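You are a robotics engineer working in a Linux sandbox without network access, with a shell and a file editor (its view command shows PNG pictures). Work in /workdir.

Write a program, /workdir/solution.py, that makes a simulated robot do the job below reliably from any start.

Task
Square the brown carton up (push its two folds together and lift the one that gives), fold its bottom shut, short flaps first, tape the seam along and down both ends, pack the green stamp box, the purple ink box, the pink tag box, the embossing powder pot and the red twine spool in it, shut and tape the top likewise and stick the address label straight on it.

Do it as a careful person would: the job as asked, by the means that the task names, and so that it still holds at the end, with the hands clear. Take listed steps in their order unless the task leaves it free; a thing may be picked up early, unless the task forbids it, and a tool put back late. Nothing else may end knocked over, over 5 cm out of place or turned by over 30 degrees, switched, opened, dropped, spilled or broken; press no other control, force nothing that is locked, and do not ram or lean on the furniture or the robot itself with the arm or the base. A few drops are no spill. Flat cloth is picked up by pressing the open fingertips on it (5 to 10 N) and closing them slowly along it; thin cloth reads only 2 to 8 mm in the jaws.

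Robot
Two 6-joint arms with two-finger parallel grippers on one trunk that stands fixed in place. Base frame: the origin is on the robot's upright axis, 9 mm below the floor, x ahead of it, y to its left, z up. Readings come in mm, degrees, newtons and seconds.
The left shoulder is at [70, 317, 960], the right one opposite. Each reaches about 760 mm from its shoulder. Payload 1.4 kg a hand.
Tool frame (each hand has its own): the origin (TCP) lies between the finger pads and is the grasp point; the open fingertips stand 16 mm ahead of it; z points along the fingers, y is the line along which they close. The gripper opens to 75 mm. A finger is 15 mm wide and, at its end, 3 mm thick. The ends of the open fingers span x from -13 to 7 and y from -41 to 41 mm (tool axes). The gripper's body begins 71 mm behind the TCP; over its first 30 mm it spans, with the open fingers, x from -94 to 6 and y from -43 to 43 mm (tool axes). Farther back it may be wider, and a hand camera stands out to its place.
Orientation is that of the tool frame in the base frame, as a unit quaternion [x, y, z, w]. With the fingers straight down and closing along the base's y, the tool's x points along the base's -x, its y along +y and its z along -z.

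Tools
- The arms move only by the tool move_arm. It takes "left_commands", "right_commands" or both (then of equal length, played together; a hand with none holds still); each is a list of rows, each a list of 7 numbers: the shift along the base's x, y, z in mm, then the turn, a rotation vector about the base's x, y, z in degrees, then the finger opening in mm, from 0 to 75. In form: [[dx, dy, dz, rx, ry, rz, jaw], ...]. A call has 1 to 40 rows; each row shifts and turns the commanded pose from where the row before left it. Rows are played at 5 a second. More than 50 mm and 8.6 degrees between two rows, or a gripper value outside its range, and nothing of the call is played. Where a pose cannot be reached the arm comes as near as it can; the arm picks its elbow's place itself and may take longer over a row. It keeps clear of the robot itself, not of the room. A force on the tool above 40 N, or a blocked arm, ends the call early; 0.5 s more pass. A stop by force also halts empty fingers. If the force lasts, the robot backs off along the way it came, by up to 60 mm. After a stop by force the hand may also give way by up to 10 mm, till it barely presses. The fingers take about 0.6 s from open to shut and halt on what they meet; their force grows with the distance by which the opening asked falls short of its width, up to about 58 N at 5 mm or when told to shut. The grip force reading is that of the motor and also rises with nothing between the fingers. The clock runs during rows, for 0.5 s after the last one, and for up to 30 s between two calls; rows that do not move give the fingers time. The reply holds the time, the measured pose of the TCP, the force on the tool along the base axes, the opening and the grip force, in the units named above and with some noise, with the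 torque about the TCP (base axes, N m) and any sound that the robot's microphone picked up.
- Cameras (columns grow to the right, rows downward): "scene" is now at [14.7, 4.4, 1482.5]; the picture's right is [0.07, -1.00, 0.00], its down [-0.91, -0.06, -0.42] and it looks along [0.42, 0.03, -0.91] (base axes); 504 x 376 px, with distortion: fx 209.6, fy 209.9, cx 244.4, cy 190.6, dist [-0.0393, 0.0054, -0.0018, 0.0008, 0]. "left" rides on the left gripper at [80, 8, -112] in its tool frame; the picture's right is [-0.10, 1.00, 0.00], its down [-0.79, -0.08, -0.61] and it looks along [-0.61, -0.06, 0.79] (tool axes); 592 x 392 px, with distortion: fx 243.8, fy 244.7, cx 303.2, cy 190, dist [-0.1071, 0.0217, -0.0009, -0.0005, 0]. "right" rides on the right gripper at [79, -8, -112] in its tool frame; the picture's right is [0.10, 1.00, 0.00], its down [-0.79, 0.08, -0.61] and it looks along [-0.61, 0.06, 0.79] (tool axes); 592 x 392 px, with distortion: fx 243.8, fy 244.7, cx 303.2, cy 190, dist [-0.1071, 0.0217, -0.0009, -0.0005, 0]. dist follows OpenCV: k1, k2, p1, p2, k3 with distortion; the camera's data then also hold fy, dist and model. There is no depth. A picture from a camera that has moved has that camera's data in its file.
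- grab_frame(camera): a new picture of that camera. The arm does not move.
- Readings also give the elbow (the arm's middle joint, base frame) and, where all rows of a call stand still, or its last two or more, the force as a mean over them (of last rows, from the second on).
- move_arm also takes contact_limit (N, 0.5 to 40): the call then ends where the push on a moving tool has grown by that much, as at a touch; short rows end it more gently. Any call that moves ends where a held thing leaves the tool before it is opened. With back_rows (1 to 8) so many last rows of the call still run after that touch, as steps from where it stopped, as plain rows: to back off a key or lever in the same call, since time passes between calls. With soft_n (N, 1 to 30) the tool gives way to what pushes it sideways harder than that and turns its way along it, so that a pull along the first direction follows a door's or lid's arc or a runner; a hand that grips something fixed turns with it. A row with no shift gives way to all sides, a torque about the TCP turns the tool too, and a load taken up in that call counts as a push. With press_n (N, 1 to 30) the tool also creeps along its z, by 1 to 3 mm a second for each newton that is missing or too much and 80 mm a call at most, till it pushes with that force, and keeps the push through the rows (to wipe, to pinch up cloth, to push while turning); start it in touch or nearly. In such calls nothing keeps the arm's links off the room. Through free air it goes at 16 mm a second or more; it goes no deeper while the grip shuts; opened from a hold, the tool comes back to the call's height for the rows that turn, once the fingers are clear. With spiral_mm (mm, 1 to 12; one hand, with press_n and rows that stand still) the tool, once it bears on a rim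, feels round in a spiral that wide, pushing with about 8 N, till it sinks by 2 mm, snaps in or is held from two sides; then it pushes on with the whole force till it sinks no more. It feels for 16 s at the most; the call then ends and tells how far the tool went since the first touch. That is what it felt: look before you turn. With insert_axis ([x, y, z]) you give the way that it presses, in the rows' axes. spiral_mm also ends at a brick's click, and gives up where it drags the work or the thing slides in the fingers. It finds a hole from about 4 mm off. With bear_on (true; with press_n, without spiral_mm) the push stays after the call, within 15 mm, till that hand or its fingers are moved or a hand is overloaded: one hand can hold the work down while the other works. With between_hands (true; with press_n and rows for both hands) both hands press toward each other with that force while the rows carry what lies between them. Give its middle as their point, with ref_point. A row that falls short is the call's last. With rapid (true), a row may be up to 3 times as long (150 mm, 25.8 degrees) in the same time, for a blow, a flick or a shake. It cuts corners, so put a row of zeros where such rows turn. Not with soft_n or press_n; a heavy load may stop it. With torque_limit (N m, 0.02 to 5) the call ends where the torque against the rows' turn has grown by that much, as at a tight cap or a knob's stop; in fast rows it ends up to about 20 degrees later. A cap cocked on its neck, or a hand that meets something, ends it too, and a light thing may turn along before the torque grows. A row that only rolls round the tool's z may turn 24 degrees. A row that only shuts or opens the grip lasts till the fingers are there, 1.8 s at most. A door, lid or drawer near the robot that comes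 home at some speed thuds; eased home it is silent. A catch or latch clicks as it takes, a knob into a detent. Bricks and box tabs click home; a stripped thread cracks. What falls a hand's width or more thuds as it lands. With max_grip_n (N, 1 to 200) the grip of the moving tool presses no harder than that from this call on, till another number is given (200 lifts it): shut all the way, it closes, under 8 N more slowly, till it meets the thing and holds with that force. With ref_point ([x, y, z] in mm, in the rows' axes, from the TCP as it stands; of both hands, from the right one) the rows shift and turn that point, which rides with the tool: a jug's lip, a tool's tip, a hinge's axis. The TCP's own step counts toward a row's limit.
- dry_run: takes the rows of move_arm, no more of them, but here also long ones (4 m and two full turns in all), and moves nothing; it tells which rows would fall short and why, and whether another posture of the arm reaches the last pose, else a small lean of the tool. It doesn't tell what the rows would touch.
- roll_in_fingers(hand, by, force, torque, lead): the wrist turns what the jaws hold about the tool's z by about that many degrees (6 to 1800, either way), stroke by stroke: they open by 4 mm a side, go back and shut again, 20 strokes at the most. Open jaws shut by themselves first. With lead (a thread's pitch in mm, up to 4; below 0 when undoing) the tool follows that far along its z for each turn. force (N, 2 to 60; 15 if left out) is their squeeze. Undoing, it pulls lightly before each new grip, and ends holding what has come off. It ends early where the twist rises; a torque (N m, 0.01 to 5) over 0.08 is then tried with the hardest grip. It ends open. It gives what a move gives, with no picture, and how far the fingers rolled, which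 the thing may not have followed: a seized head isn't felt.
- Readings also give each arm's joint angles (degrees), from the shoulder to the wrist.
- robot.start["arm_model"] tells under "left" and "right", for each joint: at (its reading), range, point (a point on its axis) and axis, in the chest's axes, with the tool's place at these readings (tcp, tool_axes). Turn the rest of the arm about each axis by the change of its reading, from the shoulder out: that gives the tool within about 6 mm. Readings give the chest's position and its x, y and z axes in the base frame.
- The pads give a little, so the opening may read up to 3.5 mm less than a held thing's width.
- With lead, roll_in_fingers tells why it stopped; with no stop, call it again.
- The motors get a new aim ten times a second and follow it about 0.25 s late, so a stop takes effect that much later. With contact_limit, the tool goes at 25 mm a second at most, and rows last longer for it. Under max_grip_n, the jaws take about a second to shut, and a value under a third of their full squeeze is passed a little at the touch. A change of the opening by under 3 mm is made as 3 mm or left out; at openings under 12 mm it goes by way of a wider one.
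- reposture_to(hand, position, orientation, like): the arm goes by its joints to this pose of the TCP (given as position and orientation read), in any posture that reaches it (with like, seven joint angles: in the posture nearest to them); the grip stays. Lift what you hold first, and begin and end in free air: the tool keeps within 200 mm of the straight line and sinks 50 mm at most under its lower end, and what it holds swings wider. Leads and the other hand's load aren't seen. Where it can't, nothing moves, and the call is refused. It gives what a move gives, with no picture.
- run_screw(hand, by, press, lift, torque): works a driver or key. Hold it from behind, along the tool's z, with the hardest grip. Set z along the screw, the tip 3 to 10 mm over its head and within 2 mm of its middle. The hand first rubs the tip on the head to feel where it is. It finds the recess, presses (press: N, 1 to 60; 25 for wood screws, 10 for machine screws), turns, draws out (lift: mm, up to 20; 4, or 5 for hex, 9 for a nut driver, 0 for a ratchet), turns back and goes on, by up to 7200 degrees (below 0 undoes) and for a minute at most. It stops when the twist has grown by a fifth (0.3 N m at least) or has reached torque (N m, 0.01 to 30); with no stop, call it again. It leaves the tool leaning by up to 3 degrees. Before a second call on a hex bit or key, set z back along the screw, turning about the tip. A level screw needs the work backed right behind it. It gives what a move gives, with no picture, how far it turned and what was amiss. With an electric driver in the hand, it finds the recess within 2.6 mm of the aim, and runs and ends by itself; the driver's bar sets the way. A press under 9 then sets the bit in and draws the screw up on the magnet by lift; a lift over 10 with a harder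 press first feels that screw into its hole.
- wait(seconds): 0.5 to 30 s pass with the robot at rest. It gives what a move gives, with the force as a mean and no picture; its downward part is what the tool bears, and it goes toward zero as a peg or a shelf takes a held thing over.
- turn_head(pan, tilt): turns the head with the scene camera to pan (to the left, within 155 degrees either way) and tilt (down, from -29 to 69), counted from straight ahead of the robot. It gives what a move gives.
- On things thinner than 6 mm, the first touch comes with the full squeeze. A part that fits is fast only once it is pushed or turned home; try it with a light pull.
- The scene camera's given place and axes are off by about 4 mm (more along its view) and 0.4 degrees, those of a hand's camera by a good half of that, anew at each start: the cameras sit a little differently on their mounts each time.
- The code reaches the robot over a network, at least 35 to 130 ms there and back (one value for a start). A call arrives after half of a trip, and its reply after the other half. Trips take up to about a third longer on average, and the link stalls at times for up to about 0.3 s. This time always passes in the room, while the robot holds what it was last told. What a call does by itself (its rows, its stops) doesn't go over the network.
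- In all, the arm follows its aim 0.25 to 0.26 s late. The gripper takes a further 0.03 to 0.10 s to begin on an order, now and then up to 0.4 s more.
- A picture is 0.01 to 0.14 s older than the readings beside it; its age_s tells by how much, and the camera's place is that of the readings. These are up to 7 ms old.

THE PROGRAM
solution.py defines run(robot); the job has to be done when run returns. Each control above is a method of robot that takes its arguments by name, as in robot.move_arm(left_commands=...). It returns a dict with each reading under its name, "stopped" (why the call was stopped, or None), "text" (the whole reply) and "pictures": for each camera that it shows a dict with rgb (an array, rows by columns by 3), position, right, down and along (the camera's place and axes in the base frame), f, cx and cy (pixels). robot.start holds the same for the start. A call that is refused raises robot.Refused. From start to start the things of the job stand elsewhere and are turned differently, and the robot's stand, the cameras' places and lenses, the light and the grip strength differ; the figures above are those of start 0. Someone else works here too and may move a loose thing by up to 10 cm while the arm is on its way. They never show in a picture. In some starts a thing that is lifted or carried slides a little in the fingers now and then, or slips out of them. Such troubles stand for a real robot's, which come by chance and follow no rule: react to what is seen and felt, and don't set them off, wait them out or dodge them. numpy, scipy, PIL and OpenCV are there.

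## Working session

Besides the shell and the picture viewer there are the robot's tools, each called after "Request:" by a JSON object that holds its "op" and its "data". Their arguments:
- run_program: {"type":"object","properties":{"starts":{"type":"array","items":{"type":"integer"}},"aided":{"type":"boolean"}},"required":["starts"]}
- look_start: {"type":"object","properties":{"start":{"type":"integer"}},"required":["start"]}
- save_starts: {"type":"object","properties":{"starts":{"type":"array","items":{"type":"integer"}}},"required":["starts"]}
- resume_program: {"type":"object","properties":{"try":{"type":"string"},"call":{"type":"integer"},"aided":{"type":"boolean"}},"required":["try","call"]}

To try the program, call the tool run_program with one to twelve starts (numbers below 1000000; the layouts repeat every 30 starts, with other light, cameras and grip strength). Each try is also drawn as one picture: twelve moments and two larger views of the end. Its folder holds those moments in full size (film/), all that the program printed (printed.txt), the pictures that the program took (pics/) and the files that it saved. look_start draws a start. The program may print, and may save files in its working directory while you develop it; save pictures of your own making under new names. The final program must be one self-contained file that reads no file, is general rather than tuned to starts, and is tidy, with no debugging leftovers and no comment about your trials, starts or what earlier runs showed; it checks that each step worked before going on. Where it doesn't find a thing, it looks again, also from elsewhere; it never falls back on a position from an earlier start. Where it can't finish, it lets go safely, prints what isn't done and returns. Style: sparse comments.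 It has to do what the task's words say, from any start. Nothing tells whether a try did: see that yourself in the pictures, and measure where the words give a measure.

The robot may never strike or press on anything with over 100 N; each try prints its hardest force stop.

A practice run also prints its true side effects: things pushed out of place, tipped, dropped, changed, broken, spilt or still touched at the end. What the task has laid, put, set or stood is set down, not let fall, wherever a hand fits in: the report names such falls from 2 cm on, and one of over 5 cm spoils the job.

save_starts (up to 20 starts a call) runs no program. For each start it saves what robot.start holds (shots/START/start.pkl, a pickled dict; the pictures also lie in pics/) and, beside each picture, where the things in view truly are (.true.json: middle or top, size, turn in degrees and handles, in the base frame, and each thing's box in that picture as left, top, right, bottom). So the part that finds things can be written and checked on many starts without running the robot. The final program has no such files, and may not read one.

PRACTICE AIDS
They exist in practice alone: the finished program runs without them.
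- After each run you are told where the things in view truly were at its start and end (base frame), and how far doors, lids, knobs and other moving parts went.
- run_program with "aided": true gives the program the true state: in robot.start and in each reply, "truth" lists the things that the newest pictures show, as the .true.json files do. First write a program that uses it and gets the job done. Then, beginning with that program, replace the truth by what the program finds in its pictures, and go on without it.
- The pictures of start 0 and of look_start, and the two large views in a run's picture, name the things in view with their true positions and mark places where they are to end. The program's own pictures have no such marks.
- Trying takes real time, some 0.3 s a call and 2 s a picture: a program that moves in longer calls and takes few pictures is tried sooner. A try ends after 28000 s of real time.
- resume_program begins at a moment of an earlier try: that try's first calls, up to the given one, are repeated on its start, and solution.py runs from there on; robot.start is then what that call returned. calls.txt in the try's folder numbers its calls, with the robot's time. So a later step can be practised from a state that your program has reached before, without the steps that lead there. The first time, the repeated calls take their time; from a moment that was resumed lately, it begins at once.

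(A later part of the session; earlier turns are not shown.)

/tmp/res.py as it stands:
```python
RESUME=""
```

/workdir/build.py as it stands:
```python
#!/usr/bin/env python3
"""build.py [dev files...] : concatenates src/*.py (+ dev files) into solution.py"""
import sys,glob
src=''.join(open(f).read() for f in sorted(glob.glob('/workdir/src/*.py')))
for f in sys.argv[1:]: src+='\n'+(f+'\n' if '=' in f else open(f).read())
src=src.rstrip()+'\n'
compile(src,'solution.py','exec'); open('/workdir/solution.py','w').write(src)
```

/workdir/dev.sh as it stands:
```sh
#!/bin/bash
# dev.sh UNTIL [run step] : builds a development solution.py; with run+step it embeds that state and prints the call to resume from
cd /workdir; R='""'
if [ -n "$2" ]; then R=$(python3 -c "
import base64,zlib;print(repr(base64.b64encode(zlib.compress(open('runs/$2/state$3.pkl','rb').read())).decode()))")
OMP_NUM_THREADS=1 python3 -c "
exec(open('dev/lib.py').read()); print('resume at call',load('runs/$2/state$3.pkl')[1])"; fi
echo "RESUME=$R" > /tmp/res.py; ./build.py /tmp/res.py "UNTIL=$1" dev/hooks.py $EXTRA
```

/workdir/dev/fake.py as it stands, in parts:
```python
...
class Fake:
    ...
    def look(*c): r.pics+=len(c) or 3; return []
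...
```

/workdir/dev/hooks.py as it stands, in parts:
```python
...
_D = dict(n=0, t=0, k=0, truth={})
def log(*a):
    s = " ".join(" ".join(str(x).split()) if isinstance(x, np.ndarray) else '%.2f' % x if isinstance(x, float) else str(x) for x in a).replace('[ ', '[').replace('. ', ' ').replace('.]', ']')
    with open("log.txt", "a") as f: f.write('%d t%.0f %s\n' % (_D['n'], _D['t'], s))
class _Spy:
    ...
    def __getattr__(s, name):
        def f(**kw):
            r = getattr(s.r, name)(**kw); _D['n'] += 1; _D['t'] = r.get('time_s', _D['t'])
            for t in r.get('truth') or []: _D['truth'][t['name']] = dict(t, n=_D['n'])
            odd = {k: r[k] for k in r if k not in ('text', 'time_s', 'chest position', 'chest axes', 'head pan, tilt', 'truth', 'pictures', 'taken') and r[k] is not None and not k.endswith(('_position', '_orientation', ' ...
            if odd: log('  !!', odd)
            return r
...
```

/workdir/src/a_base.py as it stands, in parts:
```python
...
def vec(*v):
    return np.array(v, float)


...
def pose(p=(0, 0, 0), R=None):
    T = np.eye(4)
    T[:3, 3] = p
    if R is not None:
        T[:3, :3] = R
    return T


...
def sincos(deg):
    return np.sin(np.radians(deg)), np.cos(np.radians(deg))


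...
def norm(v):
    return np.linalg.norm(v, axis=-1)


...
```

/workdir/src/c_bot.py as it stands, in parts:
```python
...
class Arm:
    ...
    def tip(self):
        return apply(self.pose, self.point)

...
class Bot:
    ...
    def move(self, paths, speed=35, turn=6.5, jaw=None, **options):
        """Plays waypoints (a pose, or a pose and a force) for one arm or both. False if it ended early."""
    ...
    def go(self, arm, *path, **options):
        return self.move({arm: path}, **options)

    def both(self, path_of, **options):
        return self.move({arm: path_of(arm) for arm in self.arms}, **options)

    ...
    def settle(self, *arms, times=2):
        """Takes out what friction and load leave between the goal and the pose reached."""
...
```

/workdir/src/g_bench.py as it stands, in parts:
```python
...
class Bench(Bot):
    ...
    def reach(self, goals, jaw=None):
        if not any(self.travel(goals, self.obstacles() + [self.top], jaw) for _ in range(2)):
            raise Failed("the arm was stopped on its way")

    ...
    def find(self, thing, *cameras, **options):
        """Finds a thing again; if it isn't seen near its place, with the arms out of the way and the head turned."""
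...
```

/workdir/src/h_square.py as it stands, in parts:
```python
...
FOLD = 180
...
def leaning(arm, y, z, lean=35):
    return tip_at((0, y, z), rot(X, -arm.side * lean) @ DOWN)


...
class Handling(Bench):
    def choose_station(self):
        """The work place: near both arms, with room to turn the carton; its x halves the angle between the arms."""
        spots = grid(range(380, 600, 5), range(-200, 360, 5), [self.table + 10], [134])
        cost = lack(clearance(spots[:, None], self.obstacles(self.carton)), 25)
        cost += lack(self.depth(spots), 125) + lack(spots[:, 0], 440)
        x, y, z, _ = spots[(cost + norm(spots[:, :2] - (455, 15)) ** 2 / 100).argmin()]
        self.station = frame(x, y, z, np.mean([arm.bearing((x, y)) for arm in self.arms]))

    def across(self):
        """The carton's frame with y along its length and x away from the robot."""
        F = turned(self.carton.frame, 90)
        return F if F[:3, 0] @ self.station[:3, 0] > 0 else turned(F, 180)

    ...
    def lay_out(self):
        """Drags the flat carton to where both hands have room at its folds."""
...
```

Request:
{"op": "run_program", "data": {"starts": [0,6,9,10,11,14], "aided": true}}

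```text
start 0: the program ran to its end; ended at 148 s after 110 calls; force stops 1, the hardest at 44 N; side effects: none; picture: runs/049_start0/film.png
truly, at the start (base frame, mm): green stamp box middle [577.0, 557.0, 770.0], turned -91.0 degrees; brown carton inside top [423.0, 256.0, 828.0], turned -70.0 degrees; purple ink box middle [489.0, 559.0, 768.0], turned -91.0 degrees; pink tag box middle [399.0, 561.0, 766.0], turned -91.0 degrees; embossing powder pot middle [533.0, 476.0, 774.0], turned -91.0 degrees; red twine spool middle [438.0, 478.0, 775.0], turned -91.0 degrees; address label middle [540.0, -255.0, 824.0], turned -82.0 degrees; brown carton back bottom flap middle [434.0, 100.0, 760.0], turned to 0.0 degrees (shut 90.0, open 0.0); red tape gun middle [529.0, -58.0, 778.0], turned 1.0 degrees; brown carton front bottom flap middle [382.0, 241.0, 751.0], turned to 0.0 degrees (shut 90.0, open 0.0); brown carton back wall middle [517.0, 131.0, 760.0], turned to 178.0 degrees (shut 90.0, open 0.0); brown carton left bottom flap middle [375.0, 270.0, 757.0], turned to 0.0 degrees (shut 90.0, open 0.0); order goods board middle [484.0, 523.0, 754.0], turned -91.0 degrees; brown carton left wall middle [455.0, 300.0, 757.0], turned to 2.0 degrees (shut 90.0, open 0.0); brown carton back top flap middle [601.0, 162.0, 760.0], turned to 0.0 degrees (shut 90.0, open 0.0); label feeder middle [566.0, -252.0, 787.0], turned -82.0 degrees
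truly, at the end (base frame, mm): brown carton middle [486.0, 255.0, 751.0], turned -107.0 degrees; green stamp box middle [577.0, 557.0, 770.0], turned -91.0 degrees; brown carton inside top [443.0, 268.0, 828.0], turned -107.0 degrees; purple ink box middle [489.0, 559.0, 768.0], turned -91.0 degrees; pink tag box middle [399.0, 561.0, 766.0], turned -91.0 degrees; embossing powder pot middle [533.0, 476.0, 774.0], turned -91.0 degrees; red twine spool middle [438.0, 478.0, 775.0], turned -91.0 degrees; address label middle [540.0, -255.0, 824.0], turned -82.0 degrees
truly, parts that move: brown carton back bottom flap turns from 90 (shut) to 0 (open) degrees: 0 at the start, 0 to 0 on the way, 0 at the end; brown carton front bottom flap turns from 90 (shut) to 0 (open) degrees: 0 at the start, 0 to 0.1 on the way, 0 at the end; brown carton back wall turns from 90 (shut) to 0 (open) degrees: 178 at the start, 107.1 to 178 on the way, 153 at the end; brown carton left bottom flap turns from 90 (shut) to 0 (open) degrees: 0 at the start, 0 to 0 on the way, 0 at the end; brown carton left wall turns from 90 (shut) to 0 (open) degrees: 2 at the start, 2 to 72.9 on the way, 27 at the end; brown carton back top flap turns from 90 (shut) to 0 (open) degrees: 0 at the start, 0 to 0 on the way, -0 at the end; brown carton left top flap turns from 90 (shut) to 0 (open) degrees: 0 at the start, 0 to 0 on the way, 0 at the end; brown carton right bottom flap turns from 90 (shut) to 0 (open) degrees: -0 at the start, -0 to -0 on the way, -0 at the end
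FAILED 1 110 Failed('the carton is not to be seen')

start 6: the program ran to its end; ended at 237 s after 163 calls; force stops 0; side effects: none; picture: runs/049_start6/film.png
truly, at the start (base frame, mm): green stamp box middle [484.0, 424.0, 765.0], turned -162.0 degrees; brown carton inside top [472.0, 220.0, 823.0], turned -86.0 degrees; purple ink box middle [457.0, 507.0, 763.0], turned -162.0 degrees; pink tag box middle [428.0, 593.0, 761.0], turned -162.0 degrees; embossing powder pot middle [393.0, 438.0, 769.0], turned -162.0 degrees; red twine spool middle [363.0, 528.0, 770.0], turned -162.0 degrees; address label middle [579.0, -264.0, 820.0], turned -85.0 degrees; brown carton back bottom flap middle [438.0, 67.0, 755.0], turned to 0.0 degrees (shut 90.0, open 0.0); brown carton right bottom flap middle [444.0, 38.0, 749.0], turned to -0.0 degrees (shut 90.0, open 0.0); brown carton front bottom flap middle [428.0, 217.0, 746.0], turned to 0.0 degrees (shut 90.0, open 0.0); brown carton back wall middle [527.0, 74.0, 755.0], turned to 178.0 degrees (shut 90.0, open 0.0); order goods board middle [421.0, 500.0, 749.0], turned -162.0 degrees; brown carton left bottom flap middle [430.0, 247.0, 753.0], turned to 0.0 degrees (shut 90.0, open 0.0); red tape gun middle [535.0, -114.0, 773.0], turned 1.0 degrees; brown carton left wall middle [514.0, 253.0, 753.0], turned to 2.0 degrees (shut 90.0, open 0.0); brown carton back top flap middle [615.0, 80.0, 755.0], turned to 0.0 degrees (shut 90.0, open 0.0)
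truly, at the end (base frame, mm): brown carton middle [444.0, 192.0, 754.0], turned -93.0 degrees; green stamp box middle [484.0, 424.0, 765.0], turned -162.0 degrees; brown carton inside top [397.0, 199.0, 829.0], turned -93.0 degrees; purple ink box middle [457.0, 507.0, 763.0], turned -162.0 degrees; pink tag box middle [428.0, 593.0, 761.0], turned -162.0 degrees; embossing powder pot middle [393.0, 438.0, 769.0], turned -162.0 degrees; red twine spool middle [363.0, 528.0, 770.0], turned -162.0 degrees; address label middle [579.0, -264.0, 820.0], turned -85.0 degrees
truly, parts that move: brown carton back bottom flap turns from 90 (shut) to 0 (open) degrees: 0 at the start, 0 to 0.3 on the way, 0.3 at the end; brown carton right bottom flap turns from 90 (shut) to 0 (open) degrees: -0 at the start, -0.1 to 0.4 on the way, 0.4 at the end; brown carton front bottom flap turns from 90 (shut) to 0 (open) degrees: 0 at the start, 0 to 1.6 on the way, 1.6 at the end; brown carton back wall turns from 90 (shut) to 0 (open) degrees: 178 at the start, 157.9 to 178 on the way, 169 at the end; brown carton left bottom flap turns from 90 (shut) to 0 (open) degrees: 0 at the start, -1.2 to 0.1 on the way, -1.2 at the end; brown carton left wall turns from 90 (shut) to 0 (open) degrees: 2 at the start, 2 to 22.1 on the way, 11 at the end; brown carton back top flap turns from 90 (shut) to 0 (open) degrees: 0 at the start, -1.5 to 0.1 on the way, -1.5 at the end; brown carton left top flap turns from 90 (shut) to 0 (open) degrees: 0 at the start, 0 to 0.2 on the way, 0.2 at the end
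FAILED 1 163 Failed('the carton is not to be seen')

start 9: the program ran to its end; ended at 195 s after 131 calls; force stops 0; side effects: none; picture: runs/049_start9/film.png
truly, at the start (base frame, mm): brown carton middle [471.0, 29.0, 742.0], turned -91.0 degrees; green stamp box middle [448.0, 426.0, 762.0], turned -21.0 degrees; brown carton inside top [426.0, 30.0, 819.0], turned -91.0 degrees; purple ink box middle [417.0, 344.0, 760.0], turned -21.0 degrees; pink tag box middle [385.0, 259.0, 758.0], turned -21.0 degrees; embossing powder pot middle [510.0, 358.0, 766.0], turned -21.0 degrees; red twine spool middle [476.0, 269.0, 767.0], turned -21.0 degrees; address label middle [432.0, -468.0, 816.0], turned -102.0 degrees; red tape gun middle [393.0, -287.0, 770.0], turned -11.0 degrees; label feeder middle [458.0, -474.0, 778.0], turned -102.0 degrees; brown carton right bottom flap middle [382.0, -150.0, 745.0], turned to -0.0 degrees (shut 90.0, open 0.0); brown carton back bottom flap middle [379.0, -119.0, 752.0], turned to 0.0 degrees (shut 90.0, open 0.0); order goods board middle [449.0, 327.0, 746.0], turned -21.0 degrees; brown carton back wall middle [468.0, -121.0, 752.0], turned to 178.0 degrees (shut 90.0, open 0.0); brown carton back top flap middle [556.0, -123.0, 752.0], turned to 0.0 degrees (shut 90.0, open 0.0)
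truly, at the end (base frame, mm): brown carton middle [373.0, 37.0, 742.0], turned -94.0 degrees; green stamp box middle [448.0, 426.0, 762.0], turned -21.0 degrees; purple ink box middle [417.0, 344.0, 760.0], turned -21.0 degrees; pink tag box middle [385.0, 259.0, 758.0], turned -21.0 degrees; embossing powder pot middle [510.0, 358.0, 766.0], turned -21.0 degrees; red twine spool middle [476.0, 269.0, 767.0], turned -21.0 degrees; address label middle [432.0, -468.0, 816.0], turned -102.0 degrees; brown carton back bottom flap middle [282.0, -1.0, 889.0], turned to 0.3 degrees (shut 90.0, open 0.0); brown carton back wall middle [370.0, -7.0, 889.0], turned to 107.2 degrees (shut 90.0, open 0.0); brown carton back top flap middle [459.0, -13.0, 889.0], turned to 0.3 degrees (shut 90.0, open 0.0); brown carton left bottom flap middle [294.0, 127.0, 817.0], turned to 0.1 degrees (shut 90.0, open 0.0); brown carton right bottom flap middle [280.0, -86.0, 815.0], turned to 0.0 degrees (shut 90.0, open 0.0)
truly, parts that move: brown carton right bottom flap turns from 90 (shut) to 0 (open) degrees: -0 at the start, -0 to -0 on the way, 0 at the end; brown carton back bottom flap turns from 90 (shut) to 0 (open) degrees: 0 at the start, 0 to 0.3 on the way, 0.3 at the end; brown carton back wall turns from 90 (shut) to 0 (open) degrees: 178 at the start, 45 to 178 on the way, 107.2 at the end; brown carton back top flap turns from 90 (shut) to 0 (open) degrees: 0 at the start, 0 to 0.3 on the way, 0.3 at the end; brown carton left bottom flap turns from 90 (shut) to 0 (open) degrees: 0 at the start, 0 to 0.1 on the way, 0.1 at the end; brown carton front bottom flap turns from 90 (shut) to 0 (open) degrees: 0 at the start, 0 to 1 on the way, 1 at the end; brown carton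 left wall turns from 90 (shut) to 0 (open) degrees: 2 at the start, 2 to 87 on the way, 72.8 at the end; brown carton left top flap turns from 90 (shut) to 0 (open) degrees: 0 at the start, 0 to 0.1 on the way, 0.1 at the end
FAILED 2 131 Failed('the carton is not to be seen')

start 10: the program ran to its end; ended at 279 s after 182 calls; force stops 0; side effects: none; picture: runs/049_start10/film.png
truly, at the start (base frame, mm): brown carton middle [480.0, 193.0, 747.0], turned -84.0 degrees; green stamp box middle [481.0, 388.0, 766.0], turned 139.0 degrees; brown carton inside top [435.0, 189.0, 824.0], turned -84.0 degrees; purple ink box middle [538.0, 455.0, 764.0], turned 139.0 degrees; pink tag box middle [597.0, 523.0, 762.0], turned 139.0 degrees; embossing powder pot middle [446.0, 474.0, 770.0], turned 139.0 degrees; red twine spool middle [508.0, 545.0, 771.0], turned 139.0 degrees; address label middle [510.0, -332.0, 821.0], turned -94.0 degrees; brown carton back bottom flap middle [406.0, 36.0, 756.0], turned to 0.0 degrees (shut 90.0, open 0.0); brown carton left bottom flap middle [392.0, 215.0, 754.0], turned to 0.0 degrees (shut 90.0, open 0.0); brown carton back wall middle [494.0, 44.0, 756.0], turned to 178.0 degrees (shut 90.0, open 0.0); brown carton front bottom flap middle [391.0, 185.0, 747.0], turned to 0.0 degrees (shut 90.0, open 0.0); red tape gun middle [470.0, -142.0, 774.0], turned -10.0 degrees; brown carton left wall middle [477.0, 223.0, 754.0], turned to 2.0 degrees (shut 90.0, open 0.0); order goods board middle [514.0, 481.0, 750.0], turned 139.0 degrees; brown carton back top flap middle [583.0, 53.0, 756.0], turned to 0.0 degrees (shut 90.0, open 0.0)
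truly, at the end (base frame, mm): brown carton middle [435.0, 193.0, 747.0], turned -102.0 degrees; green stamp box middle [481.0, 388.0, 766.0], turned 139.0 degrees; brown carton inside top [391.0, 202.0, 824.0], turned -102.0 degrees; purple ink box middle [538.0, 455.0, 764.0], turned 139.0 degrees; pink tag box middle [597.0, 523.0, 762.0], turned 139.0 degrees; embossing powder pot middle [446.0, 474.0, 770.0], turned 139.0 degrees; red twine spool middle [508.0, 545.0, 771.0], turned 139.0 degrees; address label middle [510.0, -332.0, 821.0], turned -94.0 degrees; brown carton left wall middle [441.0, 223.0, 755.0], turned to 2.7 degrees (shut 90.0, open 0.0); brown carton left top flap middle [524.0, 206.0, 754.0], turned to 0.2 degrees (shut 90.0, open 0.0); brown carton left bottom flap middle [358.0, 240.0, 754.0], turned to 0.2 degrees (shut 90.0, open 0.0); brown carton front top flap middle [522.0, 175.0, 747.0], turned to -0.0 degrees (shut 90.0, open 0.0); brown carton front bottom flap middle [348.0, 211.0, 747.0], turned to 0.0 degrees (shut 90.0, open 0.0); order goods board middle [514.0, 481.0, 750.0], turned 139.0 degrees; brown carton right wall middle [399.0, 17.0, 751.0], turned to 2.7 degrees (shut 90.0, open 0.0); brown carton back wall middle [405.0, 47.0, 758.0], turned to 177.3 degrees (shut 90.0, open 0.0)
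truly, parts that move: brown carton back bottom flap turns from 90 (shut) to 0 (open) degrees: 0 at the start, 0 to 0.1 on the way, 0.1 at the end; brown carton left bottom flap turns from 90 (shut) to 0 (open) degrees: 0 at the start, 0 to 0.2 on the way, 0.2 at the end; brown carton back wall turns from 90 (shut) to 0 (open) degrees: 178 at the start, 163.7 to 178 on the way, 177.3 at the end; brown carton front bottom flap turns from 90 (shut) to 0 (open) degrees: 0 at the start, 0 to 0.2 on the way, 0 at the end; brown carton left wall turns from 90 (shut) to 0 (open) degrees: 2 at the start, 2 to 16.3 on the way, 2.7 at the end; brown carton back top flap turns from 90 (shut) to 0 (open) degrees: 0 at the start, 0 to 0.1 on the way, 0.1 at the end; brown carton left top flap turns from 90 (shut) to 0 (open) degrees: 0 at the start, 0 to 0.2 on the way, 0.2 at the end; brown carton front top flap turns from 90 (shut) to 0 (open) degrees: 0 at the start, 0 to 0 on the way, -0 at the end
FAILED 1 182 Failed('the fold does not rise')

start 11: the program ran to its end; ended at 412 s after 244 calls; force stops 0; side effects: tape gun was pushed out of place; picture: runs/049_start11/film.png
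truly, at the start (base frame, mm): brown carton middle [447.0, 50.0, 735.0], turned -77.0 degrees; green stamp box middle [427.0, 452.0, 754.0], turned -23.0 degrees; brown carton inside top [404.0, 39.0, 812.0], turned -77.0 degrees; purple ink box middle [393.0, 371.0, 752.0], turned -23.0 degrees; pink tag box middle [358.0, 288.0, 750.0], turned -23.0 degrees; embossing powder pot middle [486.0, 382.0, 758.0], turned -23.0 degrees; red twine spool middle [449.0, 294.0, 759.0], turned -23.0 degrees; address label middle [561.0, -459.0, 808.0], turned -71.0 degrees; label feeder middle [586.0, -450.0, 771.0], turned -71.0 degrees; red tape gun middle [493.0, -261.0, 762.0], turned -8.0 degrees; order goods board middle [424.0, 354.0, 738.0], turned -23.0 degrees; brown carton right bottom flap middle [407.0, -145.0, 738.0], turned to -0.0 degrees (shut 90.0, open 0.0); brown carton back bottom flap middle [396.0, -117.0, 744.0], turned to 0.0 degrees (shut 90.0, open 0.0); brown carton right wall middle [489.0, -125.0, 738.0], turned to 2.0 degrees (shut 90.0, open 0.0); brown carton back wall middle [482.0, -96.0, 744.0], turned to 178.0 degrees (shut 90.0, open 0.0)
truly, at the end (base frame, mm): brown carton middle [378.0, 9.0, 860.0], turned -90.0 degrees; green stamp box middle [427.0, 453.0, 754.0], turned -23.0 degrees; purple ink box middle [393.0, 371.0, 752.0], turned -23.0 degrees; pink tag box middle [358.0, 289.0, 750.0], turned -23.0 degrees; embossing powder pot middle [486.0, 382.0, 758.0], turned -23.0 degrees; red twine spool middle [449.0, 294.0, 759.0], turned -23.0 degrees; address label middle [561.0, -459.0, 808.0], turned -71.0 degrees; brown carton front bottom flap middle [405.0, 9.0, 937.0], turned to 45.0 degrees (shut 90.0, open 0.0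); brown carton right bottom flap middle [455.0, -61.0, 908.0], turned to 87.0 degrees (shut 90.0, open 0.0); brown carton back bottom flap middle [505.0, 7.0, 938.0], turned to 43.4 degrees (shut 90.0, open 0.0); brown carton left bottom flap middle [455.0, 76.0, 908.0], turned to 87.2 degrees (shut 90.0, open 0.0); brown carton right wall middle [454.0, -99.0, 860.0], turned to 89.2 degrees (shut 90.0, open 0.0); brown carton left wall middle [455.0, 115.0, 860.0], turned to 89.2 degrees (shut 90.0, open 0.0); brown carton back wall middle [532.0, 6.0, 859.0], turned to 90.8 degrees (shut 90.0, open 0.0); brown carton right top flap middle [454.0, -99.0, 775.0], turned to -0.4 degrees (shut 90.0, open 0.0); brown carton front top flap middle [379.0, 9.0, 771.0], turned to 1.3 degrees (shut 90.0, open 0.0)
truly, parts that move: brown carton right bottom flap turns from 90 (shut) to 0 (open) degrees: -0 at the start, -0 to 98.8 on the way, 87 at the end; brown carton back bottom flap turns from 90 (shut) to 0 (open) degrees: 0 at the start, -1.5 to 90.8 on the way, 43.4 at the end; brown carton right wall turns from 90 (shut) to 0 (open) degrees: 2 at the start, 2 to 135 on the way, 89.2 at the end; brown carton back wall turns from 90 (shut) to 0 (open) degrees: 178 at the start, 45 to 178 on the way, 90.8 at the end; brown carton left bottom flap turns from 90 (shut) to 0 (open) degrees: 0 at the start, 0 to 99.4 on the way, 87.2 at the end; brown carton left wall turns from 90 (shut) to 0 (open) degrees: 2 at the start, 2 to 91.4 on the way, 89.2 at the end; brown carton front bottom flap turns from 90 (shut) to 0 (open) degrees: 0 at the start, -1.5 to 90.3 on the way, 45 at the end; brown carton left top flap turns from 90 (shut) to 0 (open) degrees: 0 at the start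, 0 to 0.4 on the way, 0.4 at the end
reached 4 244 412.1

start 14: the program ran to its end; ended at 173 s after 127 calls; force stops 0; side effects: none; picture: runs/049_start14/film.png
truly, at the start (base frame, mm): brown carton middle [430.0, 125.0, 740.0], turned -66.0 degrees; green stamp box middle [523.0, 412.0, 760.0], turned -81.0 degrees; brown carton inside top [389.0, 107.0, 817.0], turned -66.0 degrees; purple ink box middle [436.0, 398.0, 758.0], turned -81.0 degrees; pink tag box middle [347.0, 384.0, 756.0], turned -81.0 degrees; embossing powder pot middle [494.0, 324.0, 764.0], turned -81.0 degrees; red twine spool middle [400.0, 309.0, 765.0], turned -81.0 degrees; address label middle [448.0, -401.0, 814.0], turned -80.0 degrees; brown carton back bottom flap middle [409.0, -48.0, 749.0], turned to 0.0 degrees (shut 90.0, open 0.0); brown carton front bottom flap middle [349.0, 90.0, 740.0], turned to 0.0 degrees (shut 90.0, open 0.0); brown carton left bottom flap middle [340.0, 119.0, 747.0], turned to 0.0 degrees (shut 90.0, open 0.0); brown carton back wall middle [490.0, -12.0, 749.0], turned to 178.0 degrees (shut 90.0, open 0.0); brown carton left wall middle [418.0, 153.0, 747.0], turned to 2.0 degrees (shut 90.0, open 0.0); red tape gun middle [446.0, -212.0, 768.0], turned 9.0 degrees; brown carton back top flap middle [572.0, 24.0, 749.0], turned to 0.0 degrees (shut 90.0, open 0.0); brown carton front top flap middle [511.0, 161.0, 740.0], turned to 0.0 degrees (shut 90.0, open 0.0)
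truly, at the end (base frame, mm): brown carton middle [510.0, 52.0, 740.0], turned -88.0 degrees; green stamp box middle [523.0, 412.0, 760.0], turned -81.0 degrees; purple ink box middle [436.0, 398.0, 758.0], turned -81.0 degrees; pink tag box middle [347.0, 384.0, 756.0], turned -81.0 degrees; embossing powder pot middle [494.0, 329.0, 764.0], turned -81.0 degrees; red twine spool middle [400.0, 309.0, 765.0], turned -81.0 degrees; address label middle [448.0, -401.0, 814.0], turned -80.0 degrees; brown carton back bottom flap middle [424.0, -26.0, 874.0], turned to 0.1 degrees (shut 90.0, open 0.0)
truly, parts that move: brown carton back bottom flap turns from 90 (shut) to 0 (open) degrees: 0 at the start, 0 to 0.1 on the way, 0.1 at the end; brown carton front bottom flap turns from 90 (shut) to 0 (open) degrees: 0 at the start, 0 to 0 on the way, 0 at the end; brown carton left bottom flap turns from 90 (shut) to 0 (open) degrees: 0 at the start, 0 to 0.1 on the way, 0.1 at the end; brown carton back wall turns from 90 (shut) to 0 (open) degrees: 178 at the start, 117.2 to 178 on the way, 119.9 at the end; brown carton left wall turns from 90 (shut) to 0 (open) degrees: 2 at the start, 2 to 62.9 on the way, 60.1 at the end; brown carton back top flap turns from 90 (shut) to 0 (open) degrees: 0 at the start, -0.9 to 0 on the way, -0.9 at the end; brown carton front top flap turns from 90 (shut) to 0 (open) degrees: 0 at the start, 0 to 0 on the way, 0 at the end; brown carton left top flap turns from 90 (shut) to 0 (open) degrees: 0 at the start, 0 to 1 on the way, 1 at the end
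FAILED 1 127 Failed('the carton is not to be seen')
```

```bash
cd /workdir; for n in 0 9 14; do echo == $n; sed -n '/STEP 1/,$p' runs/049_start$n/log.txt | grep -v '^ \|^Trace\|^$' | sed 's/ t[0-9]*  / /; s/ d \[[^]]*\]//; s/fit carton//' | cut -c1-150 | head -34; done
```

```text
== 0
59 t50 STEP 1 square the carton up
63   ok 0.61 [485.4 203.5 747.4 -69.9] [423.0, 256.0, 828.0] -70 LW=2
69   ok 0.68 [442.1 197.7 747.6 -86 ] [400.0, 267.0, 828.0] -86 LW=2
73   ok 0.69 [442.7 197.2 747.7 -86 ] [400.0, 267.0, 828.0] -86 LW=2
79   ok 0.66 [435 196.1 748 -98.3] [409.0, 274.0, 828.0] -99 LW=2
83   ok 0.67 [434 193.9 747.2 -98.5] [409.0, 274.0, 828.0] -99 LW=2
87  pinch [1.7 1 ] 3.64 [0.8 184 1.4] [2.6 -175.7 11.1]
88  pinch [1.7 1 ] 0.44 [2.2 183.9 1 ] [1.4 -175.8 7.9]
89  !! {'stopped': 'stopped in row 17 (left hand): the force on the tool passed its limit at 44 N (the readings are from after the stop); the commande
89  raise [8.5 26 ] [51.9 165.7 2 ] [-0.6 -89.9 146.9]
90  !! {'stops so far': '1, the hardest at 44 N'}
93   NO 0.32 [434 193.9 747.2 -98.5] [443.0, 268.0, 828.0] -107 LW=27
94  !! {'stops so far': '1, the hardest at 44 N'}
95  !! {'stops so far': '1, the hardest at 44 N'}
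96  !! {'stops so far': '1, the hardest at 44 N'}
100  !! {'stops so far': '1, the hardest at 44 N'}
100   NO 0.37 [434 193.9 747.2 -98.5] [443.0, 268.0, 828.0] -107 
101  !! {'stops so far': '1, the hardest at 44 N'}
105  !! {'stops so far': '1, the hardest at 44 N'}
105   NO 0.36 [434 193.9 747.2 -98.5] [443.0, 268.0, 828.0] -107 
106  !! {'stops so far': '1, the hardest at 44 N'}
110  !! {'stops so far': '1, the hardest at 44 N'}
110   NO 0.35 [434 193.9 747.2 -98.5] [443.0, 268.0, 828.0] -107 
110 t148 FAILED Traceback (most recent call last):
<run_path>.Failed: the carton is not to be seen
== 9
59 t50 STEP 1 square the carton up
63   ok 0.68 [463.7 -48.8 740.1 -91.3] [426.0, 30.0, 819.0] -91 LW=2
69   ok 0.72 [495.7 -35.4 740.4 -89.5] [456.0, 42.0, 819.0] -90 LW=2
73   ok 0.68 [495.8 -35.3 739.4 -89.9] [456.0, 42.0, 819.0] -90 LW=2
77  pinch [0.7 -0.1] -0.25 [0.9 186.3 0.9] [-3.3 -176.3 6.1]
78  raise [8.5 26 ] [-1.8 185.5 -1.4] [-0.6 -168.4 35.9]
79  raise (46, np.float64(1.55)) [-0.4 185.2 0 ] [4 -150.6 114.8]
83   ok 0.72 [498.6 -29.8 741.8 -89.1] [458.0, 47.0, 819.0] -89 LW=2
87   ok 0.67 [499.3 -30.1 740.8 -89.2] [458.0, 47.0, 819.0] -89 LW=2
91  pinch [0.3 0.1] 1.69 [-1.7 189.6 0.8] [-3.7 -172.7 9.3]
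92  pinch [0.3 0.1] -1.28 [-1.2 189.2 1 ] [-3.9 -172.6 6.3]
93  pinch [0.3 0.1] 0.47 [-1.2 189 0.8] [-4.1 -173.8 8 ]
94  raise [8.5 26 ] [-3.3 188.3 -1.2] [2.3 -156.7 56.6]
95  raise (46, np.float64(1.55)) [-2.1 187.5 0.1] [3.7 -137.4 120.4]
96  raise (90, np.float64(0.5)) [1.5 161.3 0.1] [6.8 -70.9 151 ]
97  raise (96, 0) [1.6 161.2 0.1] [7 -57.7 152.1]
99  raise (148, 0) [0.6 277.1 217.3] [6.7 61.5 110.3]
100  raise (98, 0) [0.5 276.8 217.3] [2.3 -38.8 135.2]
104   ok 0.55 [471.6 -38.3 735.9 -70.6 9.5 -1.1 -0.1 -0.2 2.4] [423.0, -23.0, 819.0] -70 LW=74
104 t158 STEP 2 stand it bottom up
106   ok 0.72 [470.5 -28.6 736.4 -70.7 15.7 -1.6 -0.2 1.4 3.1] LW=74
110  clamp [-6 100.2 3.7] [-8.6 -98.4 3.9]
114   NO 0.13 [455 0 749.6 90.5 0 -1.6 -0.2 1.4 3.1] LW=72
121   NO 0.13 [455 0 749.6 90.5 0 -1.6 -0.2 1.4 3.1] 
126   NO 0.12 [455 0 749.6 90.5 0 -1.6 -0.2 1.4 3.1] 
131   NO 0.15 [455 0 749.6 90.5 0 -1.6 -0.2 1.4 3.1] 
131 t195 FAILED Traceback (most recent call last):
<run_path>.Failed: the carton is not to be seen
== 14
59 t52 STEP 1 square the carton up
63   ok 0.63 [446.7 65.4 739.2 -65.7] [389.0, 107.0, 817.0] -66 LW=2
69   ok 0.66 [509.8 58.7 739.7 -82.5] [470.0, 119.0, 817.0] -83 LW=2
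73   ok 0.67 [510.4 58.5 738.4 -82.4] [470.0, 119.0, 817.0] -83 LW=2
77  pinch [0.2 2.4] -1.30 [1.2 186.3 0.5] [-3.3 -175.3 7.6]
78  pinch [0.2 2.4] 5.20 [0.6 185.5 -0 ] [-2.9 -171.6 14.1]
79  pinch [0.2 2.4] 0.19 [0.6 186.3 0.8] [-2.2 -169.7 9.1]
83   ok 0.69 [511.4 64.5 738 -85 ] [473.0, 128.0, 817.0] -86 LW=2
87   ok 0.67 [510.7 65 738.3 -84.8] [473.0, 128.0, 817.0] -86 LW=2
91  pinch [0.2 4 ] 6.28 [0.5 182.4 0.1] [-1.5 -168.4 17.8]
92  pinch [0.2 4 ] 0.66 [0.2 186.3 0 ] [-1.7 -169.8 12.2]
96   ok 0.68 [510.7 70.7 738.3 -84.7] [472.0, 134.0, 817.0] -85 LW=2
100   ok 0.68 [510.6 71.3 738.3 -84.5] [472.0, 134.0, 817.0] -85 LW=2
104  pinch [4 3] 3.72 [-2.3 178.6 0.5] [0.7 -170.3 12.3]
105  pinch [4 3] -0.10 [-1.2 182.2 0.7] [1.7 -179.3 8.4]
106  raise [8.5 26 ] [-5.7 172.1 1.8] [-0.4 -112.2 126 ]
110   NO 0.27 [510.6 71.3 738.3 -84.5] [465.0, 50.0, 817.0] -88 LW=60
117   NO 0.35 [510.6 71.3 738.3 -84.5] 
122   NO 0.31 [510.6 71.3 738.3 -84.5] 
127   NO 0.33 [510.6 71.3 738.3 -84.5] 
127 t173 FAILED Traceback (most recent call last):
<run_path>.Failed: the carton is not to be seen
```

```bash
cd /workdir && sed -i "s/'pictures', 'taken')/'pictures', 'taken', 'stops so far')/" dev/hooks.py; cat > dev/lg.sh <<'E'
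#!/bin/bash
# lg.sh RUN STEP [starts] : compact logs from that step on
cd /workdir; R=$1; S=$2; shift; shift
for d in $( [ $# = 0 ] && ls -d runs/${R}_start* || for n in $@; do echo runs/${R}_start$n; done ); do echo "== ${d##*start}"; sed -n "/STEP $S /,\$p" $d/log.txt | grep -v '^ \|Traceback\|^$\|stops so far' | sed 's/ t[0-9]*  */ /; s/ d \[[^]]*\]//; s/fit carton //; s/np.float64//g; s/ \]/]/g' | cut -c1-${W:-150}; done
E
chmod +x dev/lg.sh; dev/lg.sh 049 1 6 10 11 | grep -B1 'raise' | grep -v '^--' | head -60; dev/lg.sh 049 2 11
```

```text
93 pinch [1.5 1.3] -0.66 [0 185.1 1.5] [-0.4 -175.4 8.1]
94 raise [8.5 26] [1.6 186.1 -0.6] [4.2 -167.5 46.8]
95 raise (46, (1.55)) [5.5 170.3 1.2] [2.4 -166.1 119.7]
121 pinch [1.6 1.5] -0.42 [1.4 184.1 1.5] [2.2 -176.7 6.6]
122 raise [8.5 26] [1.5 185.1 -0.7] [5.2 -171.5 36.4]
123 raise (46, (1.55)) [6.5 169.3 1.1] [4.6 -167.3 118.5]
136 pinch [1.2 2.7] 0.30 [0.7 184.6 1.4] [1.1 -176 9.5]
137 raise [8.5 26] [1 185.8 -1.2] [3.8 -163.9 55.7]
138 raise (46, (1.55)) [5.6 169 1.2] [1.9 -162.8 121.4]
134 pinch [3.2 3.6] -2.42 [1.3 187.1 3.6] [3.3 -176.6 7.7]
135 raise [8.5 26] [6.4 190.4 1.7] [2.2 -169.6 37.6]
136 raise (46, (1.55)) [9.6 174.5 2.2] [3.6 -162.5 122.6]
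176 pinch [2.2 1.3] 0.41 [1.4 186.5 2.3] [-0.2 -177.1 6.5]
177 raise [8.5 26] [1.3 188.4 0.8] [0.8 -171.9 32.9]
178 raise (46, (1.55)) [7.2 173.6 1.4] [1.1 -164.7 117.4]
82 pinch [1 7.1] -2.11 [-0.3 185.4 0.8] [-0.5 -176.4 11.5]
83 raise [8.5 26] [-27 80.2 38.9] [-10.3 -89.5 95.1]
114 pinch [0.9 1.2] 0.55 [-0.5 184.5 1] [-0.8 -178.2 9.2]
115 raise [8.5 26] [-27.4 77.2 43] [-11 -95.4 87.2]
139 pinch [0.9 1.3] 0.35 [-0.7 186.2 0.8] [0.9 -176.3 7.2]
140 raise [8.5 26] [-1 186.6 -0.5] [2 -172.7 31.7]
141 raise (46, (1.55)) [0.3 185.8 0.4] [1.3 -150.2 114.7]
154 pinch [1 1.3] -0.28 [2.8 185.3 0.9] [0.4 -177 7.6]
155 raise [8.5 26] [1.6 185.6 -0.6] [2.1 -173 32]
156 raise (46, (1.55)) [2.5 183.5 1] [2.4 -148.7 115.9]
168 pinch [1 1.1] 0.68 [1.5 182.9 1.1] [1.4 -179.6 10]
169 raise [8.5 26] [0.3 183.2 -0.8] [3.5 -173.3 42.8]
170 raise (46, (1.55)) [2.2 177.8 0.8] [2 -150.3 120]
171 raise (90, (0.5)) [6 130.4 1.4] [0.9 -94.1 154.2]
172 raise (96, 0) [6 130.2 1] [1.2 -79.4 154.7]
174 raise (148, 0) [-0.8 245.2 219.1] [-2 9.7 80.1]
175 raise (98, 0) [-0.8 245.1 219.1] [-8.5 -92.2 118]
== 11
179 STEP 2 stand it bottom up
181 ok 0.70 [436.7 42.7 730 -100.9 9.9 -1.5 0 0.6 0.4] LW=78
184 clamp [2.5 110.9 2] [-2.5 -110.1 1.8]
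188 ok 0.45 [446.1 25.6 739.2 91.4 -6.2 0.8 -1.4 -1.7 4.4] [453.0, 28.0, 904.0] -89 LW=78
188 STEP 3 fold its bottom shut
190 ok 0.74 [446.3 25 738.2 92 -6.9 3.3 -1.9 -1.6 4.5] [453.0, 28.0, 904.0] -89 LW=78
195 ok 0.74 [446 19.2 732.9 89.5 -3.6 68.8 -1.7 58.5 0.2] [449.0, 18.0, 904.0] -91 LB=62 LW=86 RB=59
199 ok 0.82 [446.4 19.3 730.7 89.1 -3.3 68 -1 57.8 -2.4] [449.0, 18.0, 904.0] -91 FT=1 LB=62 LW=86 RB=59
203 holder [-28.2 -8.1 -6.1]
205 long [-0.2 -106.1 4.5]
210 ok 0.77 [456 23.2 730 89.7 -2.9 75.7 -1 85.2 24] [459.0, 21.0, 904.0] -91 BB=25 LB=78 LW=87 RB=88
212 long [-19.4 -100.7 76.6]
216 ok 0.78 [483.3 27.8 729.7 89.3 -0.4 77 5.7 77.5 13.8] [487.0, 23.0, 904.0] -91 BB=15 FB=3 LB=79 LW=89 RB=79
218 ok 0.77 [482.8 28.3 729.8 88.9 0.2 76.9 5.6 77.7 14] [487.0, 23.0, 904.0] -91 BB=15 FB=3 LB=79 LW=89 RB=79
221 clamp [3.2 111.9 1.8] [-2.9 -109.1 4.1]
223 ok 0.78 [454.1 16.3 730.8 90.9 0.2 76.8 5.4 77.9 14.5] [459.0, 11.0, 904.0] -89 BB=15 FB=3 LB=79 LW=89 RB=79
227 ok 0.81 [456.3 16.5 729.6 90.8 -0.3 77.2 4.7 78.2 13.7] [459.0, 11.0, 904.0] -89 BB=15 BT=6 FB=3 LB=79 LW=89 RB=79
231 holder [-31 0.5 -9.4]
233 long [6.7 -105.5 8.9]
238 ok 0.74 [459.2 15.6 729.4 90.8 -0.7 83.7 2.5 84.2 42.9] [462.0, 11.0, 904.0] -90 BB=44 FB=2 LB=86 LW=89 RB=86
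240 long [-17.8 -106.2 11.2]
244 ok 0.78 [452.2 13.1 730.8 89.8 -1.1 84.5 44.3 85.2 43] [455.0, 9.0, 904.0] -90 BB=43 FB=45 LB=87 LW=89 RB=87
```

```bash
cd /workdir
cat > dev/x1.py <<'E'
def _square(self):
    self.choose_station(); left, right = self.arms
    sets = [(35,0,35,w) for w in (6,8,10,12,14)] + [(25,0,35,10),(45,0,35,10),(35,3,35,10)] + [(45,0,45,w) for w in (4,6,8)] + [(35,0,25,w) for w in (14,17)] + [(45,0,35,8),(25,0,35,8),(45,0,35,12),(25,3,35,10)]
    for lL, wL, lR, wR in sets:
        self.lay_out()
        lean = {left: lL, right: lR}; w = {left: wL, right: wR}
        self.reach({arm: self.across() @ pose(-30 * X) @ leaning(arm, arm.side * (FOLD + 14), 60, lean[arm]) for arm in self.arms})
        F = self.across() @ pose(-30 * X); F[2, 3] = self.table
        left.jaw, right.jaw = wL, wR
        def at(arm, out, z, f=0, down=0, tilt=0):
            s, c = sincos(lean[arm]); h = w[arm] / 2 + 3
            return F @ leaning(arm, arm.side * (FOLD + h * c + out), z + h * s, lean[arm]), -arm.side * f * (F[:3, 1] - tilt * Z) - down * Z
        self.both(lambda a: [at(a, 7, 12)] * 2, speed=15); self.settle(*self.arms, times=1)
        self.both(lambda a: [at(a, 7, 0, 0, 2.5)] * 2, speed=5)
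        z0 = {a: a.tip[2] for a in self.arms}
        self.both(lambda a: [at(a, 0, 0, f, 1.5) for f in (1, 3, 5, 7, 9)], speed=4)
        d0 = norm(left.tip - right.tip); out = ['%.1f,%.1f' % (left.tip[2] - z0[left], right.tip[2] - z0[right])]
        fl = {a: z0[a] - self.table - (w[a] / 2 + 3) * sincos(lean[a])[0] for a in self.arms}
        for f in (9, 12, 15, 18, 21, 24, 27):
            self.move({left: [at(left, 0, fl[left], f, 2.5, .06)], right: [at(right, 0, fl[right] + 22, f, -.5, .06)]}, speed=5)
            z = right.tip[2] - z0[right]; d = norm(left.tip - right.tip) - d0; out.append('%d:%.0f' % (f, z))
            if d < -14: out.append('SLIP'); break
            if z > 42: break
        self.look('scene'); ang = _D['truth']['brown carton left wall']['now']
        log('set', (lL, wL, lR, wR), vec(*fl.values()), 'w%.1f' % right.width, *out, 'ANG', ang)
        self.move({left: [at(left, 0, fl[left], 5, 2.5), at(left, 0, 0, 3, 2), at(left, 8, 2)], right: [at(right, 0, 20, 5), at(right, 0, 0, 3), at(right, 8, 2)]}, speed=8)
        self.both(lambda a: [at(a, 8, 40)], speed=20)
        if ang > 2.3: self.go(right, F @ leaning(right, -60, 60), (F @ leaning(right, -60, 10), -5 * Z), F @ leaning(right, -60, 10), F @ leaning(right, -60, 60), at(right, 8, 60), speed=20)
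        self.find(self.carton, 'scene')
Handling.square = _square
E
EXTRA=dev/x1.py ./dev.sh 1
```

```text
(no output)
```

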